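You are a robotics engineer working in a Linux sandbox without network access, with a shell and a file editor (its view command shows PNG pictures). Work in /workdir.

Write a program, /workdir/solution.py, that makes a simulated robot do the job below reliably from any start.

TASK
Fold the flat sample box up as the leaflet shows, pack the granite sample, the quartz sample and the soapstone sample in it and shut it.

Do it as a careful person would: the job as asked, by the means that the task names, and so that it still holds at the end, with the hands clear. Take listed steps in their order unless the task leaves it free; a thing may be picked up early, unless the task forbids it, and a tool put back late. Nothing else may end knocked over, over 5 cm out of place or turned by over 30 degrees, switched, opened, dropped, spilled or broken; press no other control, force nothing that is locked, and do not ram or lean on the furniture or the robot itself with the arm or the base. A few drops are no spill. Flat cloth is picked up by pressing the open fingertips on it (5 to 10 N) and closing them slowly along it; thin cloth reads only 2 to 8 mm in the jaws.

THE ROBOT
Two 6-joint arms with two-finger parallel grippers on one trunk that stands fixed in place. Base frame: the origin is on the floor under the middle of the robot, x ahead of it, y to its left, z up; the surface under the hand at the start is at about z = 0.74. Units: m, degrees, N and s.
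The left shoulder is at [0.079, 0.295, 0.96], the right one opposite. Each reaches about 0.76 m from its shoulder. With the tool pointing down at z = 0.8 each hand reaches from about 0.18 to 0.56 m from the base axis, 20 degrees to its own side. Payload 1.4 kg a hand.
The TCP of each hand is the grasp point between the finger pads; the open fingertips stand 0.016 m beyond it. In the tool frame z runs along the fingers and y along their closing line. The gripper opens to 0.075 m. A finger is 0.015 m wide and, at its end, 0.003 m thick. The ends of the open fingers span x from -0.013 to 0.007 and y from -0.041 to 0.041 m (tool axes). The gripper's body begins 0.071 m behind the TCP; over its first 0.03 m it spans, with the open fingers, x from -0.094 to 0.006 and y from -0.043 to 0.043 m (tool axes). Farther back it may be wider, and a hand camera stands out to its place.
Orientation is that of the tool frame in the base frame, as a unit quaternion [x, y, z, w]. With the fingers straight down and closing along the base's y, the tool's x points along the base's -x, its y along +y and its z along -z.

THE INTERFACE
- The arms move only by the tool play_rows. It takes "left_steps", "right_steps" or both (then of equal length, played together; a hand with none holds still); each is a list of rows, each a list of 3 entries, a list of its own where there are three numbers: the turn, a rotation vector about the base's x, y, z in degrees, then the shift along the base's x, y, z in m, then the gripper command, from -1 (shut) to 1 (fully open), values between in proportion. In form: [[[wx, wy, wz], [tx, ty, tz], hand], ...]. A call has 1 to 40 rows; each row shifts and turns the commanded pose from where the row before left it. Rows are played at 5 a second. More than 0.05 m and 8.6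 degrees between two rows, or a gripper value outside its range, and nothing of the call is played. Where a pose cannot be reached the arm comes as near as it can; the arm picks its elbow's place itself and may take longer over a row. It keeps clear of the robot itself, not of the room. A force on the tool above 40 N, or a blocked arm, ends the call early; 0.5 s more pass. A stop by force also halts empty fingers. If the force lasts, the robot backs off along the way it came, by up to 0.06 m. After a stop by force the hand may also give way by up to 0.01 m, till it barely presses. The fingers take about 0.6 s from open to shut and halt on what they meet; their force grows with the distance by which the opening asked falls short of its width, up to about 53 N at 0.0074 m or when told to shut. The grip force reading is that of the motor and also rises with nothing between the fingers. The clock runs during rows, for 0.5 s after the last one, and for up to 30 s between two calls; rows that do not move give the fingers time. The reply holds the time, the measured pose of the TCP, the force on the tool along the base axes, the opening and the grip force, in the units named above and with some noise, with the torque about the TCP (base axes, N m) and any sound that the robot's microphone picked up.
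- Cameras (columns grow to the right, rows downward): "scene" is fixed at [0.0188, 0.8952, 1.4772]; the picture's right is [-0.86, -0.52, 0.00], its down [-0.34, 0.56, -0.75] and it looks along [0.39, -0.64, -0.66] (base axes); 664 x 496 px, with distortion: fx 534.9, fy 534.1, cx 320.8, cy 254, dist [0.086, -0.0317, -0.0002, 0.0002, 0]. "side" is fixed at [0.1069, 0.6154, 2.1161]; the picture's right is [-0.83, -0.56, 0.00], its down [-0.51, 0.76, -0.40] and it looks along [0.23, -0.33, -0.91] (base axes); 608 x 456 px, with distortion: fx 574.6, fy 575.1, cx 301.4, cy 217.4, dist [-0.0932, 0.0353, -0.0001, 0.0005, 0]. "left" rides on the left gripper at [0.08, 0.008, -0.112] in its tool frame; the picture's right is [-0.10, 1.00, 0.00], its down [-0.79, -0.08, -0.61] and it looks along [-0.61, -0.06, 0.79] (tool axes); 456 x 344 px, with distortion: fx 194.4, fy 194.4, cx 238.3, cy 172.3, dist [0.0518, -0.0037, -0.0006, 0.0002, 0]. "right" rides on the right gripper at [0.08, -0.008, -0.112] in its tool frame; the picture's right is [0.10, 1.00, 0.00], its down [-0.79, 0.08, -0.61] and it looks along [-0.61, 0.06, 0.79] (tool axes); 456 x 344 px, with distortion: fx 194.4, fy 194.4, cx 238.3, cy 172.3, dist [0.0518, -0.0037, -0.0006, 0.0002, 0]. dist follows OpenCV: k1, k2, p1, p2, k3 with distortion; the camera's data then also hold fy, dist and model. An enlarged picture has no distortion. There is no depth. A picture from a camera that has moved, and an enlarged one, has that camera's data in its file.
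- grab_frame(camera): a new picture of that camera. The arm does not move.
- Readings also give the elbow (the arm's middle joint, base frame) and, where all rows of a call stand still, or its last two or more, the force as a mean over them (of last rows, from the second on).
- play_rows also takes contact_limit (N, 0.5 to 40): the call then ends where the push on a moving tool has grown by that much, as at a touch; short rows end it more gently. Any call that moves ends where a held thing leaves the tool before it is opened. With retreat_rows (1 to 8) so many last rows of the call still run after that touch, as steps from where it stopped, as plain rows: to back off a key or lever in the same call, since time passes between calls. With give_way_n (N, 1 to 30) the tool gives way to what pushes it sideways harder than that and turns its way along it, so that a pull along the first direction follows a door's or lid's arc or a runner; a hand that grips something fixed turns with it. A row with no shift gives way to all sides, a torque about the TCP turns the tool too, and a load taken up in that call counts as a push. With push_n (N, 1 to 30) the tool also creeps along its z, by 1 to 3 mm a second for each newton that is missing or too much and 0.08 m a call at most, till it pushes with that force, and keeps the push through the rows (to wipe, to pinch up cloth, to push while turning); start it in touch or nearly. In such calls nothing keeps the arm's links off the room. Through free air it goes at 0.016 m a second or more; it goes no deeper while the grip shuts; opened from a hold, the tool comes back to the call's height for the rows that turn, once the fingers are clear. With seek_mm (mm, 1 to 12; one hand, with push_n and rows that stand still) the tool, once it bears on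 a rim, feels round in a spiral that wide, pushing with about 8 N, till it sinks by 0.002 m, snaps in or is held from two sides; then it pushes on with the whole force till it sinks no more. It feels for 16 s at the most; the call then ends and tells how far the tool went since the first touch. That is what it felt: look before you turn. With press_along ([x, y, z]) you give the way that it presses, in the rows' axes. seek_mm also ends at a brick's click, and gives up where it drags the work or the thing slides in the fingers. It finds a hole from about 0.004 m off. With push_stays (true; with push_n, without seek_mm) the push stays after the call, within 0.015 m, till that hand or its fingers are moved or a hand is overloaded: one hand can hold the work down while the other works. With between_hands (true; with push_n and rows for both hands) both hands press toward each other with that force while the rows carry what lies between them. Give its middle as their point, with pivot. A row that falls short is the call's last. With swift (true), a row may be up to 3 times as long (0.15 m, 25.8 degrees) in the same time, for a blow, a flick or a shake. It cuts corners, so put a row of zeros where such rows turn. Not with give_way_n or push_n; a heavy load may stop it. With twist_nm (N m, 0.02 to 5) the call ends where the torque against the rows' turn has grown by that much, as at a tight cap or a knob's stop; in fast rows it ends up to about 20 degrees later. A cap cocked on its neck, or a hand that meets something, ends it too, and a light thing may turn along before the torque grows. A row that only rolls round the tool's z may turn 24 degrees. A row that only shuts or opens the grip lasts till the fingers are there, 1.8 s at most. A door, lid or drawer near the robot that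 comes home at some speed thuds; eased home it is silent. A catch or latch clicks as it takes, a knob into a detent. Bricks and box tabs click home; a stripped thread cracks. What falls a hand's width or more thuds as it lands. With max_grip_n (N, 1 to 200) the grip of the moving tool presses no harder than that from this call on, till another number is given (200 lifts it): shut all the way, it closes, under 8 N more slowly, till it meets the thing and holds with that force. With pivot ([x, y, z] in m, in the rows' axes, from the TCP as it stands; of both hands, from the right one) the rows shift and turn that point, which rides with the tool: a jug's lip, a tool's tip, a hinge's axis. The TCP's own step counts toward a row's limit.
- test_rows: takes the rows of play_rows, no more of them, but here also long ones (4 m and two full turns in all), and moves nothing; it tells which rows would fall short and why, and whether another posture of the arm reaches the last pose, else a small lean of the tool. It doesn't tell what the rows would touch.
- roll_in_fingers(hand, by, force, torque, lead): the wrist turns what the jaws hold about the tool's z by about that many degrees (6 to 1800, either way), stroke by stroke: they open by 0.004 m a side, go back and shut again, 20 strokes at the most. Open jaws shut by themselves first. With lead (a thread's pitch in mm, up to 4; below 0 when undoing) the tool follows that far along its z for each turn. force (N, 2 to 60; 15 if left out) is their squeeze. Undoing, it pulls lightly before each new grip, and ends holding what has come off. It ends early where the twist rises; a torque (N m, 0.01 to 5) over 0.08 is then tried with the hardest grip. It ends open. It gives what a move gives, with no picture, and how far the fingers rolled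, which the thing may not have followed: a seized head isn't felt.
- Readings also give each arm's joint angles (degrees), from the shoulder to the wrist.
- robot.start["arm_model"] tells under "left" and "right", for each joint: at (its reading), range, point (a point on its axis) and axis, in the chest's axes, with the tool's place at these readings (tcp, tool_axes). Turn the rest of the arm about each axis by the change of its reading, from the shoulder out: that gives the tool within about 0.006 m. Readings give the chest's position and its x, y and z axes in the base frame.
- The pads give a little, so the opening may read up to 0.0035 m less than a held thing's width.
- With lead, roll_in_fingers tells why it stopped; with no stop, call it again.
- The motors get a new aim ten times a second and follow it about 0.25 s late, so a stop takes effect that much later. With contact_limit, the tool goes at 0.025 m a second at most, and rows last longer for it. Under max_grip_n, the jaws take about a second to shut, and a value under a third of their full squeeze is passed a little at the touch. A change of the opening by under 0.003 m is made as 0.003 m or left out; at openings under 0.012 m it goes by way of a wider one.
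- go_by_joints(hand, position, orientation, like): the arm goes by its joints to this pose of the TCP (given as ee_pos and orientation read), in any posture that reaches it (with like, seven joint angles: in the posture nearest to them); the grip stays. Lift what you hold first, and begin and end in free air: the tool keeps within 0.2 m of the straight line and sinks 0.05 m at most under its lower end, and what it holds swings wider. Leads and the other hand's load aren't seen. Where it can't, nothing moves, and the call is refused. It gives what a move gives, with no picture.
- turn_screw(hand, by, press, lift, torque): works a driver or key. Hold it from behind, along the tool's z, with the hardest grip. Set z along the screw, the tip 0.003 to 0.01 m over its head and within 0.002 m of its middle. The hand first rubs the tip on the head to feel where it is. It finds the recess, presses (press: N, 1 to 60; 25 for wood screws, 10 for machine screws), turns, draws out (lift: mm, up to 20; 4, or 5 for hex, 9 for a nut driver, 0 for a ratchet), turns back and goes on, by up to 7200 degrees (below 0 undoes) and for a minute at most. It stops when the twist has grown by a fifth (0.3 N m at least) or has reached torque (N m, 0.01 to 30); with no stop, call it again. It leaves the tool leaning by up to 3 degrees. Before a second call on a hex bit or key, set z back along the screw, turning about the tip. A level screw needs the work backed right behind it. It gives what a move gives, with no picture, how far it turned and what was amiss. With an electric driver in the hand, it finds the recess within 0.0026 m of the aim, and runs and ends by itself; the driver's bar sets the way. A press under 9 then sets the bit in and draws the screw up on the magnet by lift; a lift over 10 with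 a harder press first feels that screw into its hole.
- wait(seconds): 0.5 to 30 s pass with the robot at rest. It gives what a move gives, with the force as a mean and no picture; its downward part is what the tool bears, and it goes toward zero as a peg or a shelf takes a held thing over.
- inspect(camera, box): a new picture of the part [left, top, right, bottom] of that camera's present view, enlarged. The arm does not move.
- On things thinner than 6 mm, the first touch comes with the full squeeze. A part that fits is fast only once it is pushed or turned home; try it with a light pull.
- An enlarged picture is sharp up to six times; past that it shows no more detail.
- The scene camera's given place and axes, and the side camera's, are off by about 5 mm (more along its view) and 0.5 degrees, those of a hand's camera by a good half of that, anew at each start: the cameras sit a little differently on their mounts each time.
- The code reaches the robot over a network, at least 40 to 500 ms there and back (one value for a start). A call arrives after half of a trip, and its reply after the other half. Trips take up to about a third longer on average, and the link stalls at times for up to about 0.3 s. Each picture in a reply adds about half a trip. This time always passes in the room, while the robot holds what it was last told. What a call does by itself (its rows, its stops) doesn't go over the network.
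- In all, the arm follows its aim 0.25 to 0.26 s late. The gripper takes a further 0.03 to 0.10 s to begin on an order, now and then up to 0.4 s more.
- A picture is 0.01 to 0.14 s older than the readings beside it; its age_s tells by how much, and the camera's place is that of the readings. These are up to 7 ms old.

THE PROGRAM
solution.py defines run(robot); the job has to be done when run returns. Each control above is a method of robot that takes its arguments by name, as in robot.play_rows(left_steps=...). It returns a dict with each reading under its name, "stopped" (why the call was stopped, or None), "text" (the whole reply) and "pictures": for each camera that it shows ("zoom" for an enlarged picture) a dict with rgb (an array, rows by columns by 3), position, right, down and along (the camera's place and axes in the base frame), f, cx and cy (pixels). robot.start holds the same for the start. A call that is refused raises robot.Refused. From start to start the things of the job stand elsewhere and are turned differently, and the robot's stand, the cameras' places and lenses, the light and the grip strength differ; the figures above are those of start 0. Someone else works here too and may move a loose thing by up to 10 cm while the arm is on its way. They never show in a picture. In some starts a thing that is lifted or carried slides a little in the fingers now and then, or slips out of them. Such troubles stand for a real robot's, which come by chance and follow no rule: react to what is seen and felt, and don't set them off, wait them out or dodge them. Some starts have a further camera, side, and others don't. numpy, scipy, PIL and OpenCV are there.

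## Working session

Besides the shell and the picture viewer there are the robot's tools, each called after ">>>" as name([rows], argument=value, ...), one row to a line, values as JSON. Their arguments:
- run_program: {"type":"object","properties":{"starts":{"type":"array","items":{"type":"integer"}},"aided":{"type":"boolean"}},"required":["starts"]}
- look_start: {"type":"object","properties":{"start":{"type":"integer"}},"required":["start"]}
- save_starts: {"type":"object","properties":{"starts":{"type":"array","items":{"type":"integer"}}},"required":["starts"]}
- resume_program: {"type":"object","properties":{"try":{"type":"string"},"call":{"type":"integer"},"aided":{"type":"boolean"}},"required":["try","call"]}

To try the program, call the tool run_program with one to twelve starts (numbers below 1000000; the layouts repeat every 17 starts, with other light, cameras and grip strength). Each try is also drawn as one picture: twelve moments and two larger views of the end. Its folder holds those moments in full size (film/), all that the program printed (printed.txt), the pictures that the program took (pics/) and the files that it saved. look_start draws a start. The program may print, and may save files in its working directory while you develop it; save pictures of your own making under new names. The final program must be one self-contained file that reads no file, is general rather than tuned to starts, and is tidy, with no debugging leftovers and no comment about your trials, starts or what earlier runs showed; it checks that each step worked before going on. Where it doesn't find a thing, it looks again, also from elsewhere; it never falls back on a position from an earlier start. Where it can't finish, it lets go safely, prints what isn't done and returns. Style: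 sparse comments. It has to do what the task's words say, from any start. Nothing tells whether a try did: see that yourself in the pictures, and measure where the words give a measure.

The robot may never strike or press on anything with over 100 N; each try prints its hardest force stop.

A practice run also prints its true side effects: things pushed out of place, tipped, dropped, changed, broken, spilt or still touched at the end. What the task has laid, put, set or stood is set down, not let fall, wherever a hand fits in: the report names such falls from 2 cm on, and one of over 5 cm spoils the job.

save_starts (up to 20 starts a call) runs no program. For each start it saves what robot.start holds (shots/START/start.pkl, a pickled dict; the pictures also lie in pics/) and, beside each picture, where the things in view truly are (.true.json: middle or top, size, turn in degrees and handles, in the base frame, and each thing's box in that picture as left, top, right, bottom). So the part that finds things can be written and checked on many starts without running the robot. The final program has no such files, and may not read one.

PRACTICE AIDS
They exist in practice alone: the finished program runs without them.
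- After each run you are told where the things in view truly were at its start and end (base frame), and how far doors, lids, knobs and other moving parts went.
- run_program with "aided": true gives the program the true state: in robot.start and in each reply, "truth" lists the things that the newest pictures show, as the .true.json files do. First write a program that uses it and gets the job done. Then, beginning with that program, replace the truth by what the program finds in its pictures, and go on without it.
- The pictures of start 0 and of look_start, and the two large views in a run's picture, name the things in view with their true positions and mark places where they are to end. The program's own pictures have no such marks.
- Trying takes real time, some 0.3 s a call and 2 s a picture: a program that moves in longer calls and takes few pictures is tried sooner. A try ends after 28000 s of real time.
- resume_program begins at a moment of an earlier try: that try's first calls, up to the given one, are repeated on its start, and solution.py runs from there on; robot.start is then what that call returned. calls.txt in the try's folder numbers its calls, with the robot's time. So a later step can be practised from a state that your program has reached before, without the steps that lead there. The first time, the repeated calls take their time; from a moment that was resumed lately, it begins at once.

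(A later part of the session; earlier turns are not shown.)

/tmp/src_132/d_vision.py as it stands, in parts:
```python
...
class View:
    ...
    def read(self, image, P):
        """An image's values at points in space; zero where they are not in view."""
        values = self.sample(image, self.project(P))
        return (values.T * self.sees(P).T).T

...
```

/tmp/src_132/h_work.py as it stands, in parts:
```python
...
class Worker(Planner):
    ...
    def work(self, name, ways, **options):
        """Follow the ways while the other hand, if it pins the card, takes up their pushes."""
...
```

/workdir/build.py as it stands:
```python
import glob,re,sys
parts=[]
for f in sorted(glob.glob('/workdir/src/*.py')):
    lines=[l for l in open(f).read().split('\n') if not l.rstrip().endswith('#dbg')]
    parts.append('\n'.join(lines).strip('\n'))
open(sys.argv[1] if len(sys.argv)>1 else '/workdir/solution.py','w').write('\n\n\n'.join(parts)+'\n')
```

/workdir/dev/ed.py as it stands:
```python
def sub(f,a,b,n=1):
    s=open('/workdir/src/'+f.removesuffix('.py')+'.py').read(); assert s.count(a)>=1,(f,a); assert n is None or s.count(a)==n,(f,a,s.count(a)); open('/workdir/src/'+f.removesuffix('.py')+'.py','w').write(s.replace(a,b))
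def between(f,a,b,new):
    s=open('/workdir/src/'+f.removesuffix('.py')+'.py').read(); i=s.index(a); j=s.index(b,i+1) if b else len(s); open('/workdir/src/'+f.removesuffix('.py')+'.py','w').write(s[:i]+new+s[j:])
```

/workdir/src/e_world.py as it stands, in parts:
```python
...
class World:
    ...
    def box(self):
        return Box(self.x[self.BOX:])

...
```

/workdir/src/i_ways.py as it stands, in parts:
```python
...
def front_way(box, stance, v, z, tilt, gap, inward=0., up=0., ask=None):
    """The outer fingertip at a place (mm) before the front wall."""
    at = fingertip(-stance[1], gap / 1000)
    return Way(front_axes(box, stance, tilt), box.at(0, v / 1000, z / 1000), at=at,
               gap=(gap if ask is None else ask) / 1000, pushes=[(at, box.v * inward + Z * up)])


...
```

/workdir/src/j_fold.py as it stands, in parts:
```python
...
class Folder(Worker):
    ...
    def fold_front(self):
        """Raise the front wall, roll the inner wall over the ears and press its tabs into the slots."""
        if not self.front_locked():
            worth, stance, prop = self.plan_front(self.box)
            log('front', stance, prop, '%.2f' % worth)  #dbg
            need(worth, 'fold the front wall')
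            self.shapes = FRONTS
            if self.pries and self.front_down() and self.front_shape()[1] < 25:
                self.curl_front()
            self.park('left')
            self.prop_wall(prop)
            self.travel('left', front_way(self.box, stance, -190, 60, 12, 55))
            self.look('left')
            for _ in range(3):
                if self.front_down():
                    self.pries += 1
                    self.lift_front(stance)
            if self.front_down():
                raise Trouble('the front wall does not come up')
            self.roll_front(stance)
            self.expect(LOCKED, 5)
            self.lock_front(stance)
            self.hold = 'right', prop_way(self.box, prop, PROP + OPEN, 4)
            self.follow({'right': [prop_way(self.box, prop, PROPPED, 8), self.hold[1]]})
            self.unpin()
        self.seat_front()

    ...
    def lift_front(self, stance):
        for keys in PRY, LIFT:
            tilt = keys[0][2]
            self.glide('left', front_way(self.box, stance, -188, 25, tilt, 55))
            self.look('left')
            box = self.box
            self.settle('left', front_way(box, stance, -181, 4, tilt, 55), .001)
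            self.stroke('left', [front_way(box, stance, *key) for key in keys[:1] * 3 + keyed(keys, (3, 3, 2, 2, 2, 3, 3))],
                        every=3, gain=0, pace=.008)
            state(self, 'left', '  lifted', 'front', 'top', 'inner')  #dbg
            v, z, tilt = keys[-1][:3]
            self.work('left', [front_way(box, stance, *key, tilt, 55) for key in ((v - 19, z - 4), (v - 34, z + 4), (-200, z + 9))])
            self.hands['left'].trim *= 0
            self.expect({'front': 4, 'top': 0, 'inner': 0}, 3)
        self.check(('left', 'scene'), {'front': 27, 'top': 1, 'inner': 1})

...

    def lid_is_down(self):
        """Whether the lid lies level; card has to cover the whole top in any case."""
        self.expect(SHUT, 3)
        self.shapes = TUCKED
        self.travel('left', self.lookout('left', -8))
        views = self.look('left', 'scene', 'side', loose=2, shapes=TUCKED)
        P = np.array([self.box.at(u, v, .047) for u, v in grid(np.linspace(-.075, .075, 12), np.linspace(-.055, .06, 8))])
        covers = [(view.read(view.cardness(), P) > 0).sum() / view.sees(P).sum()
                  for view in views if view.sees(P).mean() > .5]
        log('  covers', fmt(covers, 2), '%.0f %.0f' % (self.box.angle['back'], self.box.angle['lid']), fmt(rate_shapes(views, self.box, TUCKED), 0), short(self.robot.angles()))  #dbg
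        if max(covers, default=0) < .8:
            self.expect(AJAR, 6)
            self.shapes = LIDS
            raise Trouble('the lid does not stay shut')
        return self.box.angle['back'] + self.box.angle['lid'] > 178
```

View /workdir/runs/133_start106691/film.png

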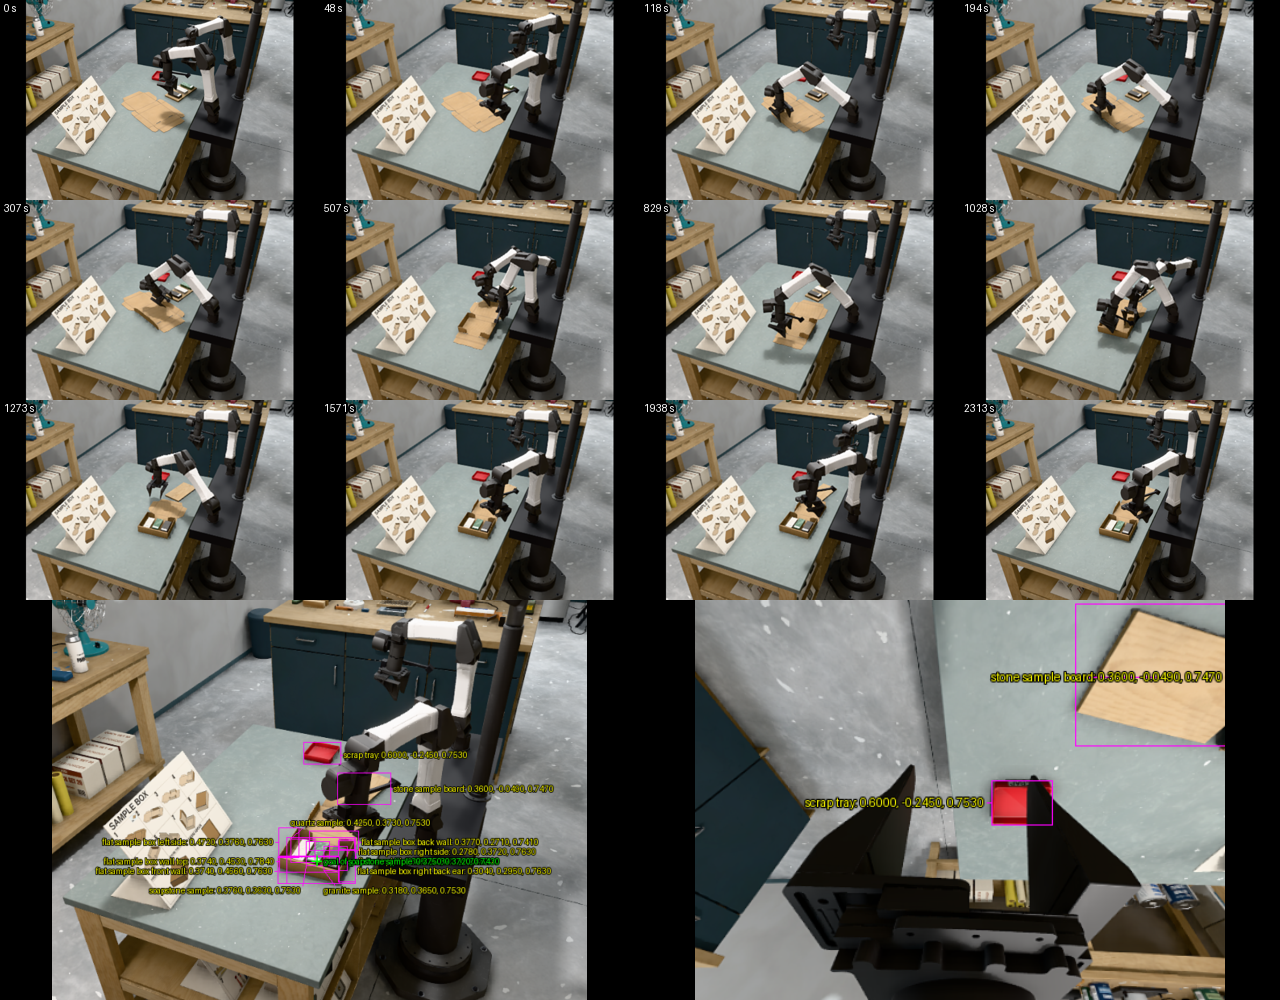

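```bash
cd /workdir; python3 - <<'E'
exec(open('/workdir/dev/ed.py').read())
sub('j_fold',"""        for _ in range(3):
            if self.lid_is_down():
""","""        for least in 179, 177, 175:
            if self.lid_angle() > least:
""")
sub('j_fold','''    def lid_is_down(self):
        """Whether the lid lies level; card has to cover the whole top in any case."""''','''    def lid_angle(self):
        """How far the lid is seen to have come round; card has to cover the whole top in any case."""''')
sub('j_fold',"return self.box.angle['back'] + self.box.angle['lid'] > 178","return self.box.angle['back'] + self.box.angle['lid']")
sub('j_fold',"""            self.work('left', [front_way(box, stance, *key, tilt, 55) for key in ((v - 19, z - 4), (v - 34, z + 4), (-200, z + 9))])
""","""            away = (v - 19, z - 4), (v - 34, z + 4), (-200, z + 9)
            self.work('left', [front_way(box, stance, *key, tilt, 55) for key in away])
""")
E
python3 build.py; python3 dev/lint.py; rm -rf /tmp/src_134; cp -r src /tmp/src_134; sed -n '/at #932/,$p' runs/133_start106691/log.txt | grep -v "stone \|look #" | cut -c1-150 | head -24; for s in 500004 511326 522087 533671 544190 555532 566248 577815 588403 599127 610764 621359; do echo -n "$((s%17)) "; done
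```

```text
unused ['run']
attr never read []
2349 lines; longest [125, 125, 125, 125, 125] over120 24 over130 0
   at #932 front=89 top=93 inner=86 flap=49 left=89 lfe=90 lbe=90 lw=92 right=90 rfe=90 rbe=90 rw=91
bench [0.378 0.356 -182.460] 0.27 cost 0.17 stay
swing (0.03, 0, 1) 0.27
   settle #970 raise_lid [3.5 -8.3 15.0]
TROUBLE the left hand has come down on something
   at #970 front=89 top=93 inner=86 flap=49 left=89 lfe=90 lbe=90 lw=92 right=90 rfe=90 rbe=90 rw=91
bench [0.383 0.366 -184.000] 0.23 cost 0.29 
drag left ('left', 0, 0, 1) 2 2 [-0.005 -0.010 1.604]
bench [0.383 0.364 -183.909] 0.20 cost 0.12 stay
swing (0, -15, 1) 0.20
   settle #1019 raise_lid [-5.5 -9.8 14.9]
TROUBLE the left hand has come down on something
   at #1019 front=89 top=93 inner=86 flap=49 left=89 lfe=90 lbe=90 lw=92 right=90 rfe=90 rbe=90 rw=91
bench [0.359 0.378 -180.000] 0.28 cost 0.46 
drag left ('left', 0, 0, 1) 3 3 [0.024 -0.013 -3.945]
bench [0.370 0.377 -179.460] 0.30 cost 0.13 stay
swing (0.03, 0, 1) 0.30
   settle #1072 raise_lid [0.1 -12.8 14.8]
TROUBLE the left hand has come down on something
   at #1072 front=89 top=92 inner=87 flap=49 left=89 lfe=90 lbe=90 lw=92 right=90 rfe=90 rbe=90 rw=91
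bench [0.370 0.379 -179.451] 0.29 cost 0.50 stay
swing (0.03, 0, 1) 0.29
   settle #1110 raise_lid [5.1 -15.6 15.7]
TROUBLE the left hand has come down on something
0 0 0 7 3 6 12 2 16 13 5 9 
```

```bash
cd /workdir && python3 build.py && python3 dev/lint.py; wc solution.py; grep -n "dbg\|truth" solution.py | head
```

```text
unused ['run']
attr never read []
2349 lines; longest [125, 125, 125, 125, 125] over120 24 over130 0
  2348  14638 115557 solution.py
```

>>> run_program(starts=[500004,533671,544190,555532,566248,577815,588403,599127,610764,621359,511330,522095])

```text
start 500004: the program ran to its end; ended at 1209 s after 687 calls; force stops 0; side effects: none; picture: runs/134_start500004/film.png
truly, at the start (base frame, m): flat sample box middle [0.327, 0.182, 0.741], turned -100.0 degrees; granite sample middle [0.325, -0.084, 0.764], turned -21.0 degrees; flat sample box inside top [0.329, 0.181, 0.743], turned -100.0 degrees; quartz sample middle [0.396, -0.114, 0.764], turned -26.0 degrees; soapstone sample middle [0.468, -0.145, 0.764], turned -22.0 degrees; stone sample board middle [0.396, -0.114, 0.747], turned -23.0 degrees; flat sample box back wall middle [0.429, 0.164, 0.741], turned to -0.0 degrees (shut 90.0, open 0.0); flat sample box left side middle [0.348, 0.298, 0.741], turned to 0.0 degrees (shut 90.0, open 0.0); flat sample box right side middle [0.306, 0.065, 0.741], turned to 0.0 degrees (shut 90.0, open 0.0); flat sample box front wall middle [0.225, 0.2, 0.741], turned to -0.0 degrees (shut 90.0, open 0.0); flat sample box left back ear middle [0.449, 0.28, 0.741], turned to 0.0 degrees (shut 90.0, open 0.0); flat sample box right back ear middle [0.407, 0.048, 0.741], turned to 0.0 degrees (shut 90.0, open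 0.0); flat sample box wall top middle [0.201, 0.204, 0.741], turned to -0.0 degrees (shut 90.0, open 0.0); flat sample box lid middle [0.525, 0.146, 0.741], turned to 0.0 degrees (shut 90.0, open 0.0); flat sample box left front ear middle [0.244, 0.316, 0.741], turned to -0.0 degrees (shut 90.0, open 0.0); flat sample box right front ear middle [0.202, 0.084, 0.741], turned to -0.0 degrees (shut 90.0, open 0.0)
truly, at the end (base frame, m): flat sample box middle [0.385, 0.329, 0.741], turned -179.0 degrees; granite sample middle [0.326, 0.325, 0.753], turned 1.0 degrees; flat sample box inside top [0.385, 0.327, 0.743], turned -179.0 degrees; quartz sample middle [0.436, 0.325, 0.753], turned 2.0 degrees; soapstone sample middle [0.384, 0.323, 0.753], turned 2.0 degrees; flat sample box right front ear middle [0.314, 0.406, 0.763], turned to 89.5 degrees (shut 90.0, open 0.0); flat sample box wall top middle [0.384, 0.407, 0.784], turned to 93.9 degrees (shut 90.0, open 0.0); flat sample box right side middle [0.288, 0.327, 0.763], turned to 89.7 degrees (shut 90.0, open 0.0); flat sample box front wall middle [0.384, 0.411, 0.763], turned to 89.4 degrees (shut 90.0, open 0.0); flat sample box right lid wing middle [0.293, 0.322, 0.765], turned to 89.8 degrees (shut 90.0, open 0.0); flat sample box inner wall middle [0.384, 0.404, 0.763], turned to 85.7 degrees (shut 90.0, open 0.0); flat sample box lid flap middle [0.384, 0.399, 0.761], turned to 83.5 degrees (shut 90.0, open 0.0); scrap tray middle [0.55, -0.295, 0.753], turned -90.0 degrees; stone sample board middle [0.397, -0.114, 0.747], turned -23.0 degrees; flat sample box lid middle [0.385, 0.322, 0.781], turned to 95.3 degrees (shut 90.0, open 0.0); flat sample box left front ear middle [0.453, 0.408, 0.763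], turned to 89.5 degrees (shut 90.0, open 0.0)
truly, parts that move: flat sample box back wall turns from 90 (shut) to 0 (open) degrees: -0 at the start, -0.1 to 90.7 on the way, 87.2 at the end; flat sample box left side turns from 90 (shut) to 0 (open) degrees: 0 at the start, 0 to 140.4 on the way, 89.7 at the end; flat sample box right side turns from 90 (shut) to 0 (open) degrees: 0 at the start, 0 to 151.3 on the way, 89.7 at the end; flat sample box front wall turns from 90 (shut) to 0 (open) degrees: -0 at the start, -0 to 91.5 on the way, 89.4 at the end; flat sample box left back ear turns from 90 (shut) to 0 (open) degrees: 0 at the start, -12.6 to 155.8 on the way, 91.1 at the end; flat sample box right back ear turns from 90 (shut) to 0 (open) degrees: 0 at the start, -38.9 to 156.6 on the way, 89.3 at the end; flat sample box wall top turns from 90 (shut) to 0 (open) degrees: -0 at the start, -0.3 to 98.6 on the way, 93.9 at the end; flat sample box lid turns from 90 (shut) to 0 (open) degrees: 0 at the start, -0.1 to 95.3 on the way, 95.3 at the end
The samples are packed and the box is shut.

start 533671: the program ran to its end; ended at 1454 s after 667 calls; force stops 0; side effects: none; picture: runs/134_start533671/film.png
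truly, at the start (base frame, m): flat sample box middle [0.379, 0.18, 0.741], turned -76.0 degrees; granite sample middle [0.416, -0.199, 0.764], turned 114.0 degrees; flat sample box inside top [0.38, 0.18, 0.743], turned -76.0 degrees; quartz sample middle [0.388, -0.126, 0.764], turned 109.0 degrees; soapstone sample middle [0.359, -0.054, 0.764], turned 113.0 degrees; flat sample box front wall middle [0.279, 0.154, 0.741], turned to -0.0 degrees (shut 90.0, open 0.0); flat sample box wall top middle [0.255, 0.148, 0.741], turned to -0.0 degrees (shut 90.0, open 0.0); flat sample box inner wall middle [0.231, 0.142, 0.741], turned to 0.0 degrees (shut 90.0, open 0.0); flat sample box left front ear middle [0.247, 0.268, 0.741], turned to -0.0 degrees (shut 90.0, open 0.0); flat sample box right front ear middle [0.306, 0.04, 0.741], turned to -0.0 degrees (shut 90.0, open 0.0); flat sample box left side middle [0.349, 0.295, 0.741], turned to 0.0 degrees (shut 90.0, open 0.0); flat sample box right side middle [0.408, 0.066, 0.741], turned to 0.0 degrees (shut 90.0, open 0.0); flat sample box back wall middle [0.479, 0.206, 0.741], turned to -0.0 degrees (shut 90.0, open 0.0); flat sample box left back ear middle [0.449, 0.32, 0.741], turned to 0.0 degrees (shut 90.0, open 0.0); flat sample box right back ear middle [0.507, 0.091, 0.741], turned to 0.0 degrees (shut 90.0, open 0.0); flat sample box lid middle [0.574, 0.23, 0.741], turned to 0.0 degrees (shut 90.0, open 0.0)
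truly, at the end (base frame, m): flat sample box middle [0.385, 0.335, 0.741], turned 179.0 degrees; granite sample middle [0.325, 0.325, 0.753], turned -1.0 degrees; flat sample box inside top [0.385, 0.334, 0.743], turned 179.0 degrees; quartz sample middle [0.437, 0.325, 0.753], turned 179.0 degrees; soapstone sample middle [0.385, 0.321, 0.753], turned 179.0 degrees; flat sample box right front ear middle [0.317, 0.415, 0.763], turned to 89.5 degrees (shut 90.0, open 0.0); flat sample box wall top middle [0.386, 0.414, 0.784], turned to 95.0 degrees (shut 90.0, open 0.0); flat sample box right side middle [0.288, 0.337, 0.763], turned to 89.8 degrees (shut 90.0, open 0.0); flat sample box right lid wing middle [0.293, 0.332, 0.765], turned to 90.1 degrees (shut 90.0, open 0.0); flat sample box front wall middle [0.386, 0.417, 0.763], turned to 89.3 degrees (shut 90.0, open 0.0); flat sample box inner wall middle [0.386, 0.41, 0.763], turned to 84.1 degrees (shut 90.0, open 0.0); flat sample box lid flap middle [0.386, 0.406, 0.761], turned to 84.3 degrees (shut 90.0, open 0.0); stone sample board middle [0.388, -0.126, 0.747], turned 112.0 degrees; flat sample box lid middle [0.385, 0.328, 0.781], turned to 95.2 degrees (shut 90.0, open 0.0); flat sample box left front ear middle [0.456, 0.413, 0.763], turned to 89.5 degrees (shut 90.0, open 0.0); flat sample box right back ear middle [0.311, 0.258, 0.763], turned to 89.3 degrees (shut 90.0, open 0.0)
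truly, parts that move: flat sample box front wall turns from 90 (shut) to 0 (open) degrees: -0 at the start, -0 to 90.7 on the way, 89.3 at the end; flat sample box wall top turns from 90 (shut) to 0 (open) degrees: -0 at the start, -0 to 98.1 on the way, 95 at the end; flat sample box inner wall turns from 90 (shut) to 0 (open) degrees: 0 at the start, 0 to 109.9 on the way, 84.1 at the end; flat sample box left front ear turns from 90 (shut) to 0 (open) degrees: -0 at the start, -13.6 to 161.9 on the way, 89.5 at the end; flat sample box right front ear turns from 90 (shut) to 0 (open) degrees: -0 at the start, -42.2 to 151.8 on the way, 89.5 at the end; flat sample box left side turns from 90 (shut) to 0 (open) degrees: 0 at the start, 0 to 140.9 on the way, 89.8 at the end; flat sample box right side turns from 90 (shut) to 0 (open) degrees: 0 at the start, 0 to 152.4 on the way, 89.8 at the end; flat sample box back wall turns from 90 (shut) to 0 (open) degrees: -0 at the start, -0.5 to 90.8 on the way, 87.2 at the end
The samples are packed and the box is shut.

start 544190: the program ran to its end; ended at 1853 s after 1007 calls; force stops 0; side effects: none; picture: runs/134_start544190/film.png
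truly, at the start (base frame, m): flat sample box middle [0.399, 0.19, 0.741], turned -104.0 degrees; granite sample middle [0.432, -0.013, 0.764], turned -92.0 degrees; flat sample box inside top [0.4, 0.19, 0.743], turned -104.0 degrees; quartz sample middle [0.427, -0.091, 0.764], turned -97.0 degrees; soapstone sample middle [0.422, -0.169, 0.764], turned -93.0 degrees; flat sample box front wall middle [0.299, 0.215, 0.741], turned to -0.0 degrees (shut 90.0, open 0.0); flat sample box wall top middle [0.274, 0.221, 0.741], turned to -0.0 degrees (shut 90.0, open 0.0); flat sample box inner wall middle [0.251, 0.227, 0.741], turned to -0.0 degrees (shut 90.0, open 0.0); flat sample box right side middle [0.37, 0.075, 0.741], turned to 0.0 degrees (shut 90.0, open 0.0); stone sample board middle [0.427, -0.091, 0.747], turned -94.0 degrees; flat sample box right front ear middle [0.268, 0.101, 0.741], turned to -0.0 degrees (shut 90.0, open 0.0); flat sample box left side middle [0.427, 0.305, 0.741], turned to 0.0 degrees (shut 90.0, open 0.0); flat sample box left front ear middle [0.325, 0.33, 0.741], turned to 0.0 degrees (shut 90.0, open 0.0); flat sample box back wall middle [0.499, 0.165, 0.741], turned to -0.0 degrees (shut 90.0, open 0.0); flat sample box right back ear middle [0.47, 0.051, 0.741], turned to 0.0 degrees (shut 90.0, open 0.0); flat sample box left back ear middle [0.527, 0.28, 0.741], turned to 0.0 degrees (shut 90.0, open 0.0)
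truly, at the end (base frame, m): flat sample box middle [0.38, 0.38, 0.741], turned 178.0 degrees; granite sample middle [0.328, 0.38, 0.753], turned 178.0 degrees; flat sample box inside top [0.38, 0.378, 0.743], turned 178.0 degrees; quartz sample middle [0.434, 0.373, 0.753], turned 177.0 degrees; soapstone sample middle [0.381, 0.371, 0.753], turned -2.0 degrees; flat sample box right front ear middle [0.315, 0.461, 0.762], turned to 89.6 degrees (shut 90.0, open 0.0); flat sample box right side middle [0.285, 0.384, 0.763], turned to 91.5 degrees (shut 90.0, open 0.0); flat sample box right lid wing middle [0.29, 0.378, 0.765], turned to 95.9 degrees (shut 90.0, open 0.0); flat sample box wall top middle [0.384, 0.458, 0.784], turned to 95.0 degrees (shut 90.0, open 0.0); flat sample box front wall middle [0.384, 0.461, 0.763], turned to 89.3 degrees (shut 90.0, open 0.0); flat sample box inner wall middle [0.384, 0.454, 0.763], turned to 84.1 degrees (shut 90.0, open 0.0); flat sample box lid flap middle [0.383, 0.45, 0.761], turned to 84.3 degrees (shut 90.0, open 0.0); flat sample box lid middle [0.38, 0.373, 0.781], turned to 95.2 degrees (shut 90.0, open 0.0); flat sample box right back ear middle [0.306, 0.304, 0.762], turned to 89.4 degrees (shut 90.0, open 0.0); flat sample box left front ear middle [0.453, 0.455, 0.763], turned to 89.5 degrees (shut 90.0, open 0.0); flat sample box back wall middle [0.377, 0.297, 0.763], turned to 87.2 degrees (shut 90.0, open 0.0)
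truly, parts that move: flat sample box front wall turns from 90 (shut) to 0 (open) degrees: -0 at the start, -0 to 90.7 on the way, 89.3 at the end; flat sample box wall top turns from 90 (shut) to 0 (open) degrees: -0 at the start, -0 to 95.1 on the way, 95 at the end; flat sample box inner wall turns from 90 (shut) to 0 (open) degrees: -0 at the start, -0 to 110 on the way, 84.1 at the end; flat sample box right side turns from 90 (shut) to 0 (open) degrees: 0 at the start, 0 to 143 on the way, 91.5 at the end; flat sample box right front ear turns from 90 (shut) to 0 (open) degrees: -0 at the start, -18.9 to 151.2 on the way, 89.6 at the end; flat sample box left side turns from 90 (shut) to 0 (open) degrees: 0 at the start, 0 to 143.9 on the way, 89.8 at the end; flat sample box left front ear turns from 90 (shut) to 0 (open) degrees: 0 at the start, -21.5 to 161.4 on the way, 89.5 at the end; flat sample box back wall turns from 90 (shut) to 0 (open) degrees: -0 at the start, -1.2 to 91.5 on the way, 87.2 at the end
The samples are packed and the box is shut.

start 555532: the program ran to its end; ended at 1799 s after 977 calls; force stops 0; side effects: none; picture: runs/134_start555532/film.png
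truly, at the start (base frame, m): flat sample box middle [0.481, 0.151, 0.741], turned -65.0 degrees; granite sample middle [0.425, -0.078, 0.764], turned -89.0 degrees; flat sample box inside top [0.482, 0.151, 0.743], turned -65.0 degrees; quartz sample middle [0.424, -0.156, 0.764], turned -94.0 degrees; soapstone sample middle [0.423, -0.234, 0.764], turned -90.0 degrees; flat sample box inner wall middle [0.343, 0.085, 0.741], turned to 0.0 degrees (shut 90.0, open 0.0); flat sample box wall top middle [0.365, 0.096, 0.741], turned to -0.0 degrees (shut 90.0, open 0.0); stone sample board middle [0.424, -0.156, 0.747], turned -91.0 degrees; flat sample box front wall middle [0.387, 0.106, 0.741], turned to -0.0 degrees (shut 90.0, open 0.0); flat sample box left front ear middle [0.335, 0.212, 0.741], turned to -0.0 degrees (shut 90.0, open 0.0); flat sample box right front ear middle [0.436, -0.001, 0.741], turned to -0.0 degrees (shut 90.0, open 0.0); flat sample box left side middle [0.43, 0.257, 0.741], turned to 0.0 degrees (shut 90.0, open 0.0); flat sample box right side middle [0.531, 0.044, 0.741], turned to 0.0 degrees (shut 90.0, open 0.0); flat sample box back wall middle [0.574, 0.195, 0.741], turned to -0.0 degrees (shut 90.0, open 0.0); scrap tray middle [0.65, -0.195, 0.753], turned -90.0 degrees; flat sample box left back ear middle [0.523, 0.301, 0.741], turned to 0.0 degrees (shut 90.0, open 0.0)
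truly, at the end (base frame, m): flat sample box middle [0.394, 0.307, 0.741], turned 179.0 degrees; flat sample box inside top [0.394, 0.305, 0.743], turned 179.0 degrees; quartz sample middle [0.444, 0.301, 0.753], turned 0.0 degrees; soapstone sample middle [0.39, 0.299, 0.753], turned 0.0 degrees; flat sample box right front ear middle [0.327, 0.387, 0.763], turned to 89.5 degrees (shut 90.0, open 0.0); flat sample box wall top middle [0.396, 0.385, 0.784], turned to 95.0 degrees (shut 90.0, open 0.0); stone sample board middle [0.424, -0.156, 0.747], turned -91.0 degrees; flat sample box right side middle [0.298, 0.309, 0.763], turned to 89.8 degrees (shut 90.0, open 0.0); flat sample box front wall middle [0.396, 0.389, 0.763], turned to 89.3 degrees (shut 90.0, open 0.0); flat sample box right lid wing middle [0.304, 0.304, 0.765], turned to 95.6 degrees (shut 90.0, open 0.0); flat sample box inner wall middle [0.396, 0.381, 0.763], turned to 84.1 degrees (shut 90.0, open 0.0); flat sample box lid flap middle [0.396, 0.377, 0.761], turned to 84.3 degrees (shut 90.0, open 0.0); flat sample box lid middle [0.394, 0.3, 0.781], turned to 95.2 degrees (shut 90.0, open 0.0); flat sample box left front ear middle [0.466, 0.384, 0.763], turned to 89.5 degrees (shut 90.0, open 0.0); flat sample box right back ear middle [0.32, 0.23, 0.763], turned to 89.3 degrees (shut 90.0, open 0.0)
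truly, parts that move: flat sample box inner wall turns from 90 (shut) to 0 (open) degrees: 0 at the start, 0 to 104.8 on the way, 84.1 at the end; flat sample box wall top turns from 90 (shut) to 0 (open) degrees: -0 at the start, -0 to 98.7 on the way, 95 at the end; flat sample box front wall turns from 90 (shut) to 0 (open) degrees: -0 at the start, -0 to 91.7 on the way, 89.3 at the end; flat sample box left front ear turns from 90 (shut) to 0 (open) degrees: -0 at the start, -9.8 to 155.1 on the way, 89.5 at the end; flat sample box right front ear turns from 90 (shut) to 0 (open) degrees: -0 at the start, -15.9 to 155.4 on the way, 89.5 at the end; flat sample box left side turns from 90 (shut) to 0 (open) degrees: 0 at the start, 0 to 139.1 on the way, 89.8 at the end; flat sample box right side turns from 90 (shut) to 0 (open) degrees: 0 at the start, 0 to 143.5 on the way, 89.8 at the end; flat sample box back wall turns from 90 (shut) to 0 (open) degrees: -0 at the start, -0.7 to 90.8 on the way, 87.2 at the end
The samples are packed and the box is shut.

start 566248: the program ran to its end; ended at 1252 s after 697 calls; force stops 0; side effects: none; picture: runs/134_start566248/film.png
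truly, at the start (base frame, m): flat sample box middle [0.352, 0.138, 0.741], turned -81.0 degrees; granite sample middle [0.375, -0.08, 0.764], turned -4.0 degrees; flat sample box inside top [0.354, 0.138, 0.743], turned -81.0 degrees; quartz sample middle [0.453, -0.089, 0.764], turned -9.0 degrees; soapstone sample middle [0.53, -0.097, 0.764], turned -5.0 degrees; stone sample board middle [0.453, -0.089, 0.747], turned -6.0 degrees; flat sample box right front ear middle [0.268, 0.004, 0.741], turned to 0.0 degrees (shut 90.0, open 0.0); flat sample box right side middle [0.371, 0.021, 0.741], turned to 0.0 degrees (shut 90.0, open 0.0); flat sample box front wall middle [0.25, 0.121, 0.741], turned to -0.0 degrees (shut 90.0, open 0.0); flat sample box wall top middle [0.226, 0.117, 0.741], turned to -0.0 degrees (shut 90.0, open 0.0); flat sample box left front ear middle [0.229, 0.237, 0.741], turned to 0.0 degrees (shut 90.0, open 0.0); flat sample box left side middle [0.333, 0.254, 0.741], turned to 0.0 degrees (shut 90.0, open 0.0); flat sample box inner wall middle [0.202, 0.113, 0.741], turned to -0.0 degrees (shut 90.0, open 0.0); flat sample box right back ear middle [0.473, 0.038, 0.741], turned to 0.0 degrees (shut 90.0, open 0.0); flat sample box back wall middle [0.454, 0.154, 0.741], turned to -0.0 degrees (shut 90.0, open 0.0); flat sample box left back ear middle [0.435, 0.27, 0.741], turned to 0.0 degrees (shut 90.0, open 0.0)
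truly, at the end (base frame, m): flat sample box middle [0.383, 0.336, 0.741], turned -179.0 degrees; granite sample middle [0.325, 0.332, 0.753], turned 2.0 degrees; flat sample box inside top [0.384, 0.335, 0.743], turned -179.0 degrees; quartz sample middle [0.437, 0.329, 0.753], turned 1.0 degrees; soapstone sample middle [0.384, 0.337, 0.753], turned 1.0 degrees; flat sample box wall top middle [0.382, 0.415, 0.784], turned to 94.9 degrees (shut 90.0, open 0.0); flat sample box right side middle [0.287, 0.334, 0.763], turned to 89.8 degrees (shut 90.0, open 0.0); flat sample box front wall middle [0.382, 0.418, 0.763], turned to 89.4 degrees (shut 90.0, open 0.0); flat sample box right lid wing middle [0.291, 0.329, 0.765], turned to 88.1 degrees (shut 90.0, open 0.0); flat sample box inner wall middle [0.382, 0.411, 0.763], turned to 84.1 degrees (shut 90.0, open 0.0); flat sample box lid flap middle [0.382, 0.407, 0.761], turned to 84.3 degrees (shut 90.0, open 0.0); flat sample box lid middle [0.384, 0.329, 0.781], turned to 95.2 degrees (shut 90.0, open 0.0); flat sample box left front ear middle [0.451, 0.416, 0.763], turned to 89.5 degrees (shut 90.0, open 0.0); scrap tray middle [0.6, -0.295, 0.753], turned -90.0 degrees; flat sample box right back ear middle [0.313, 0.256, 0.763], turned to 89.3 degrees (shut 90.0, open 0.0); stone sample board middle [0.453, -0.089, 0.747], turned -6.0 degrees
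truly, parts that move: flat sample box right front ear turns from 90 (shut) to 0 (open) degrees: 0 at the start, -16.9 to 153.9 on the way, 89.5 at the end; flat sample box right side turns from 90 (shut) to 0 (open) degrees: 0 at the start, 0 to 143.4 on the way, 89.8 at the end; flat sample box front wall turns from 90 (shut) to 0 (open) degrees: -0 at the start, -0 to 91.5 on the way, 89.4 at the end; flat sample box wall top turns from 90 (shut) to 0 (open) degrees: -0 at the start, -0 to 95.1 on the way, 94.9 at the end; flat sample box left front ear turns from 90 (shut) to 0 (open) degrees: 0 at the start, -14.6 to 162.7 on the way, 89.5 at the end; flat sample box left side turns from 90 (shut) to 0 (open) degrees: 0 at the start, 0 to 141.7 on the way, 89.8 at the end; flat sample box inner wall turns from 90 (shut) to 0 (open) degrees: -0 at the start, -0 to 109 on the way, 84.1 at the end; flat sample box right back ear turns from 90 (shut) to 0 (open) degrees: 0 at the start, -17.1 to 157.2 on the way, 89.3 at the end
The samples are packed and the box is shut.

start 577815: the program ran to its end; ended at 1347 s after 697 calls; force stops 0; side effects: none; picture: runs/134_start577815/film.png
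truly, at the start (base frame, m): flat sample box middle [0.386, 0.197, 0.741], turned -98.0 degrees; granite sample middle [0.401, -0.163, 0.764], turned 94.0 degrees; flat sample box inside top [0.388, 0.197, 0.743], turned -98.0 degrees; quartz sample middle [0.399, -0.085, 0.764], turned 89.0 degrees; soapstone sample middle [0.397, -0.007, 0.764], turned 93.0 degrees; flat sample box front wall middle [0.284, 0.212, 0.741], turned to -0.0 degrees (shut 90.0, open 0.0); flat sample box wall top middle [0.259, 0.215, 0.741], turned to -0.0 degrees (shut 90.0, open 0.0); flat sample box right front ear middle [0.265, 0.095, 0.741], turned to -0.0 degrees (shut 90.0, open 0.0); flat sample box inner wall middle [0.235, 0.218, 0.741], turned to 0.0 degrees (shut 90.0, open 0.0); flat sample box right side middle [0.37, 0.08, 0.741], turned to 0.0 degrees (shut 90.0, open 0.0); flat sample box left front ear middle [0.298, 0.329, 0.741], turned to -0.0 degrees (shut 90.0, open 0.0); flat sample box left side middle [0.402, 0.314, 0.741], turned to 0.0 degrees (shut 90.0, open 0.0); flat sample box back wall middle [0.488, 0.183, 0.741], turned to -0.0 degrees (shut 90.0, open 0.0); flat sample box right back ear middle [0.471, 0.066, 0.741], turned to 0.0 degrees (shut 90.0, open 0.0); flat sample box left back ear middle [0.504, 0.3, 0.741], turned to 0.0 degrees (shut 90.0, open 0.0); stone sample board middle [0.399, -0.085, 0.747], turned 92.0 degrees
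truly, at the end (base frame, m): flat sample box middle [0.38, 0.358, 0.741], turned 179.0 degrees; granite sample middle [0.321, 0.35, 0.753], turned -1.0 degrees; flat sample box inside top [0.38, 0.357, 0.743], turned 179.0 degrees; quartz sample middle [0.434, 0.369, 0.753], turned -1.0 degrees; soapstone sample middle [0.38, 0.349, 0.753], turned 179.0 degrees; flat sample box wall top middle [0.381, 0.437, 0.784], turned to 94.3 degrees (shut 90.0, open 0.0); flat sample box right side middle [0.283, 0.36, 0.763], turned to 89.7 degrees (shut 90.0, open 0.0); flat sample box right lid wing middle [0.288, 0.355, 0.765], turned to 90.8 degrees (shut 90.0, open 0.0); flat sample box front wall middle [0.381, 0.44, 0.763], turned to 89.4 degrees (shut 90.0, open 0.0); flat sample box inner wall middle [0.381, 0.434, 0.763], turned to 86.3 degrees (shut 90.0, open 0.0); flat sample box lid flap middle [0.381, 0.429, 0.761], turned to 82.4 degrees (shut 90.0, open 0.0); flat sample box lid middle [0.38, 0.351, 0.781], turned to 95.3 degrees (shut 90.0, open 0.0); stone sample board middle [0.399, -0.085, 0.747], turned 92.0 degrees; flat sample box left front ear middle [0.45, 0.436, 0.763], turned to 89.6 degrees (shut 90.0, open 0.0); scrap tray middle [0.6, -0.245, 0.753], turned -90.0 degrees; flat sample box back wall middle [0.379, 0.276, 0.763], turned to 87.2 degrees (shut 90.0, open 0.0)
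truly, parts that move: flat sample box front wall turns from 90 (shut) to 0 (open) degrees: -0 at the start, -0.5 to 91.6 on the way, 89.4 at the end; flat sample box wall top turns from 90 (shut) to 0 (open) degrees: -0 at the start, -0.3 to 98.6 on the way, 94.3 at the end; flat sample box right front ear turns from 90 (shut) to 0 (open) degrees: -0 at the start, -28 to 157.3 on the way, 89.5 at the end; flat sample box inner wall turns from 90 (shut) to 0 (open) degrees: 0 at the start, -0.1 to 109.6 on the way, 86.3 at the end; flat sample box right side turns from 90 (shut) to 0 (open) degrees: 0 at the start, 0 to 146.7 on the way, 89.7 at the end; flat sample box left front ear turns from 90 (shut) to 0 (open) degrees: -0 at the start, -17.7 to 153.2 on the way, 89.6 at the end; flat sample box left side turns from 90 (shut) to 0 (open) degrees: 0 at the start, 0 to 143.4 on the way, 90.9 at the end; flat sample box back wall turns from 90 (shut) to 0 (open) degrees: -0 at the start, -0.2 to 90.9 on the way, 87.2 at the end
The samples are packed and the box is shut.

start 588403: the program ran to its end; ended at 1795 s after 947 calls; force stops 0; side effects: none; picture: runs/134_start588403/film.png
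truly, at the start (base frame, m): flat sample box middle [0.44, 0.229, 0.741], turned -119.0 degrees; granite sample middle [0.399, -0.015, 0.764], turned -107.0 degrees; flat sample box inside top [0.442, 0.228, 0.743], turned -119.0 degrees; quartz sample middle [0.374, -0.088, 0.764], turned -112.0 degrees; soapstone sample middle [0.349, -0.162, 0.764], turned -108.0 degrees; stone sample board middle [0.374, -0.088, 0.747], turned -109.0 degrees; flat sample box right front ear middle [0.291, 0.176, 0.741], turned to -0.0 degrees (shut 90.0, open 0.0); flat sample box right side middle [0.384, 0.126, 0.741], turned to 0.0 degrees (shut 90.0, open 0.0); flat sample box wall top middle [0.328, 0.291, 0.741], turned to -0.0 degrees (shut 90.0, open 0.0); flat sample box front wall middle [0.35, 0.279, 0.741], turned to -0.0 degrees (shut 90.0, open 0.0); flat sample box inner wall middle [0.307, 0.302, 0.741], turned to 0.0 degrees (shut 90.0, open 0.0); flat sample box right back ear middle [0.474, 0.077, 0.741], turned to 0.0 degrees (shut 90.0, open 0.0); flat sample box left front ear middle [0.405, 0.383, 0.741], turned to -0.0 degrees (shut 90.0, open 0.0); flat sample box back wall middle [0.531, 0.18, 0.741], turned to -0.0 degrees (shut 90.0, open 0.0); flat sample box right lid wing middle [0.568, 0.036, 0.741], turned to 0.0 degrees (shut 90.0, open 0.0); flat sample box left side middle [0.497, 0.333, 0.741], turned to 0.0 degrees (shut 90.0, open 0.0)
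truly, at the end (base frame, m): flat sample box middle [0.385, 0.365, 0.742], turned -179.0 degrees; granite sample middle [0.398, -0.017, 0.764], turned -106.0 degrees; flat sample box inside top [0.385, 0.363, 0.743], turned -179.0 degrees; quartz sample middle [0.374, -0.091, 0.764], turned -111.0 degrees; soapstone sample middle [0.349, -0.165, 0.764], turned -107.0 degrees; flat sample box right front ear middle [0.31, 0.445, 0.767], turned to 84.1 degrees (shut 90.0, open 0.0); flat sample box inner wall middle [0.384, 0.454, 0.79], turned to 72.7 degrees (shut 90.0, open 0.0); flat sample box wall top middle [0.383, 0.473, 0.779], turned to 33.0 degrees (shut 90.0, open 0.0); flat sample box right side middle [0.285, 0.364, 0.763], turned to 79.9 degrees (shut 90.0, open 0.0); flat sample box front wall middle [0.384, 0.46, 0.759], turned to 52.8 degrees (shut 90.0, open 0.0); stone sample board middle [0.374, -0.092, 0.747], turned -108.0 degrees; flat sample box right back ear middle [0.309, 0.281, 0.767], turned to 77.5 degrees (shut 90.0, open 0.0); flat sample box left front ear middle [0.457, 0.445, 0.767], turned to 87.6 degrees (shut 90.0, open 0.0); scrap tray middle [0.6, -0.245, 0.753], turned -90.0 degrees; flat sample box left side middle [0.485, 0.366, 0.763], turned to 80.3 degrees (shut 90.0, open 0.0); flat sample box back wall middle [0.386, 0.262, 0.742], turned to 0.0 degrees (shut 90.0, open 0.0)
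truly, parts that move: flat sample box right front ear turns from 90 (shut) to 0 (open) degrees: -0 at the start, -17.9 to 149.7 on the way, 84.1 at the end; flat sample box right side turns from 90 (shut) to 0 (open) degrees: 0 at the start, 0 to 142.6 on the way, 79.9 at the end; flat sample box wall top turns from 90 (shut) to 0 (open) degrees: -0 at the start, -0.1 to 60.6 on the way, 33 at the end; flat sample box front wall turns from 90 (shut) to 0 (open) degrees: -0 at the start, -0.1 to 92 on the way, 52.8 at the end; flat sample box inner wall turns from 90 (shut) to 0 (open) degrees: 0 at the start, 0 to 122.5 on the way, 72.7 at the end; flat sample box right back ear turns from 90 (shut) to 0 (open) degrees: 0 at the start, -17.9 to 158.3 on the way, 77.5 at the end; flat sample box left front ear turns from 90 (shut) to 0 (open) degrees: -0 at the start, -21.9 to 157.1 on the way, 87.6 at the end; flat sample box back wall turns from 90 (shut) to 0 (open) degrees: -0 at the start, -1.3 to 2.9 on the way, 0 at the end
Not done: fold the front wall, pack the samples, fold the lid's wings and flap, raise the lid, shut the lid (the front wall does not stay locked).

start 599127: the program ran to its end; ended at 1827 s after 918 calls; force stops 0; side effects: none; picture: runs/134_start599127/film.png
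truly, at the start (base frame, m): flat sample box middle [0.375, 0.187, 0.741], turned -98.0 degrees; granite sample middle [0.355, -0.05, 0.764], turned -87.0 degrees; flat sample box inside top [0.376, 0.187, 0.743], turned -98.0 degrees; quartz sample middle [0.356, -0.128, 0.764], turned -92.0 degrees; soapstone sample middle [0.358, -0.206, 0.764], turned -88.0 degrees; stone sample board middle [0.356, -0.128, 0.747], turned -89.0 degrees; flat sample box left side middle [0.39, 0.305, 0.741], turned to 0.0 degrees (shut 90.0, open 0.0); flat sample box front wall middle [0.272, 0.201, 0.741], turned to -0.0 degrees (shut 90.0, open 0.0); flat sample box back wall middle [0.477, 0.174, 0.741], turned to -0.0 degrees (shut 90.0, open 0.0); flat sample box left front ear middle [0.286, 0.318, 0.741], turned to -0.0 degrees (shut 90.0, open 0.0); flat sample box left back ear middle [0.492, 0.291, 0.741], turned to 0.0 degrees (shut 90.0, open 0.0); flat sample box wall top middle [0.247, 0.204, 0.741], turned to -0.0 degrees (shut 90.0, open 0.0); flat sample box inner wall middle [0.223, 0.207, 0.741], turned to 0.0 degrees (shut 90.0, open 0.0); flat sample box right side middle [0.359, 0.07, 0.741], turned to 0.0 degrees (shut 90.0, open 0.0); flat sample box right front ear middle [0.255, 0.084, 0.741], turned to -0.0 degrees (shut 90.0, open 0.0); flat sample box right back ear middle [0.461, 0.057, 0.741], turned to 0.0 degrees (shut 90.0, open 0.0)
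truly, at the end (base frame, m): flat sample box middle [0.389, 0.333, 0.741], turned -177.0 degrees; granite sample middle [0.334, 0.316, 0.753], turned 2.0 degrees; flat sample box inside top [0.389, 0.331, 0.743], turned -177.0 degrees; quartz sample middle [0.442, 0.335, 0.753], turned -177.0 degrees; soapstone sample middle [0.39, 0.323, 0.753], turned -177.0 degrees; flat sample box right front ear middle [0.316, 0.408, 0.763], turned to 89.5 degrees (shut 90.0, open 0.0); flat sample box wall top middle [0.385, 0.412, 0.784], turned to 94.4 degrees (shut 90.0, open 0.0); stone sample board middle [0.356, -0.128, 0.747], turned -89.0 degrees; flat sample box front wall middle [0.385, 0.415, 0.763], turned to 89.4 degrees (shut 90.0, open 0.0); flat sample box right side middle [0.293, 0.328, 0.763], turned to 89.7 degrees (shut 90.0, open 0.0); flat sample box inner wall middle [0.386, 0.408, 0.763], turned to 86.2 degrees (shut 90.0, open 0.0); flat sample box right lid wing middle [0.298, 0.324, 0.765], turned to 92.7 degrees (shut 90.0, open 0.0); flat sample box lid flap middle [0.386, 0.404, 0.761], turned to 82.4 degrees (shut 90.0, open 0.0); scrap tray middle [0.55, -0.245, 0.753], turned -90.0 degrees; flat sample box lid middle [0.39, 0.326, 0.781], turned to 95.3 degrees (shut 90.0, open 0.0); flat sample box left front ear middle [0.455, 0.415, 0.763], turned to 89.5 degrees (shut 90.0, open 0.0)
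truly, parts that move: flat sample box left side turns from 90 (shut) to 0 (open) degrees: 0 at the start, 0 to 142.8 on the way, 89.7 at the end; flat sample box front wall turns from 90 (shut) to 0 (open) degrees: -0 at the start, -0.1 to 91.5 on the way, 89.4 at the end; flat sample box back wall turns from 90 (shut) to 0 (open) degrees: -0 at the start, -0 to 90.7 on the way, 87.2 at the end; flat sample box left front ear turns from 90 (shut) to 0 (open) degrees: -0 at the start, -18.6 to 156 on the way, 89.5 at the end; flat sample box left back ear turns from 90 (shut) to 0 (open) degrees: 0 at the start, -18.5 to 155.7 on the way, 91.7 at the end; flat sample box wall top turns from 90 (shut) to 0 (open) degrees: -0 at the start, -0.5 to 97.6 on the way, 94.4 at the end; flat sample box inner wall turns from 90 (shut) to 0 (open) degrees: 0 at the start, -0.3 to 109 on the way, 86.2 at the end; flat sample box right side turns from 90 (shut) to 0 (open) degrees: 0 at the start, 0 to 143.8 on the way, 89.7 at the end
The samples are packed and the box is shut.

start 610764: the program ran to its end; ended at 1640 s after 918 calls; force stops 0; side effects: none; picture: runs/134_start610764/film.png
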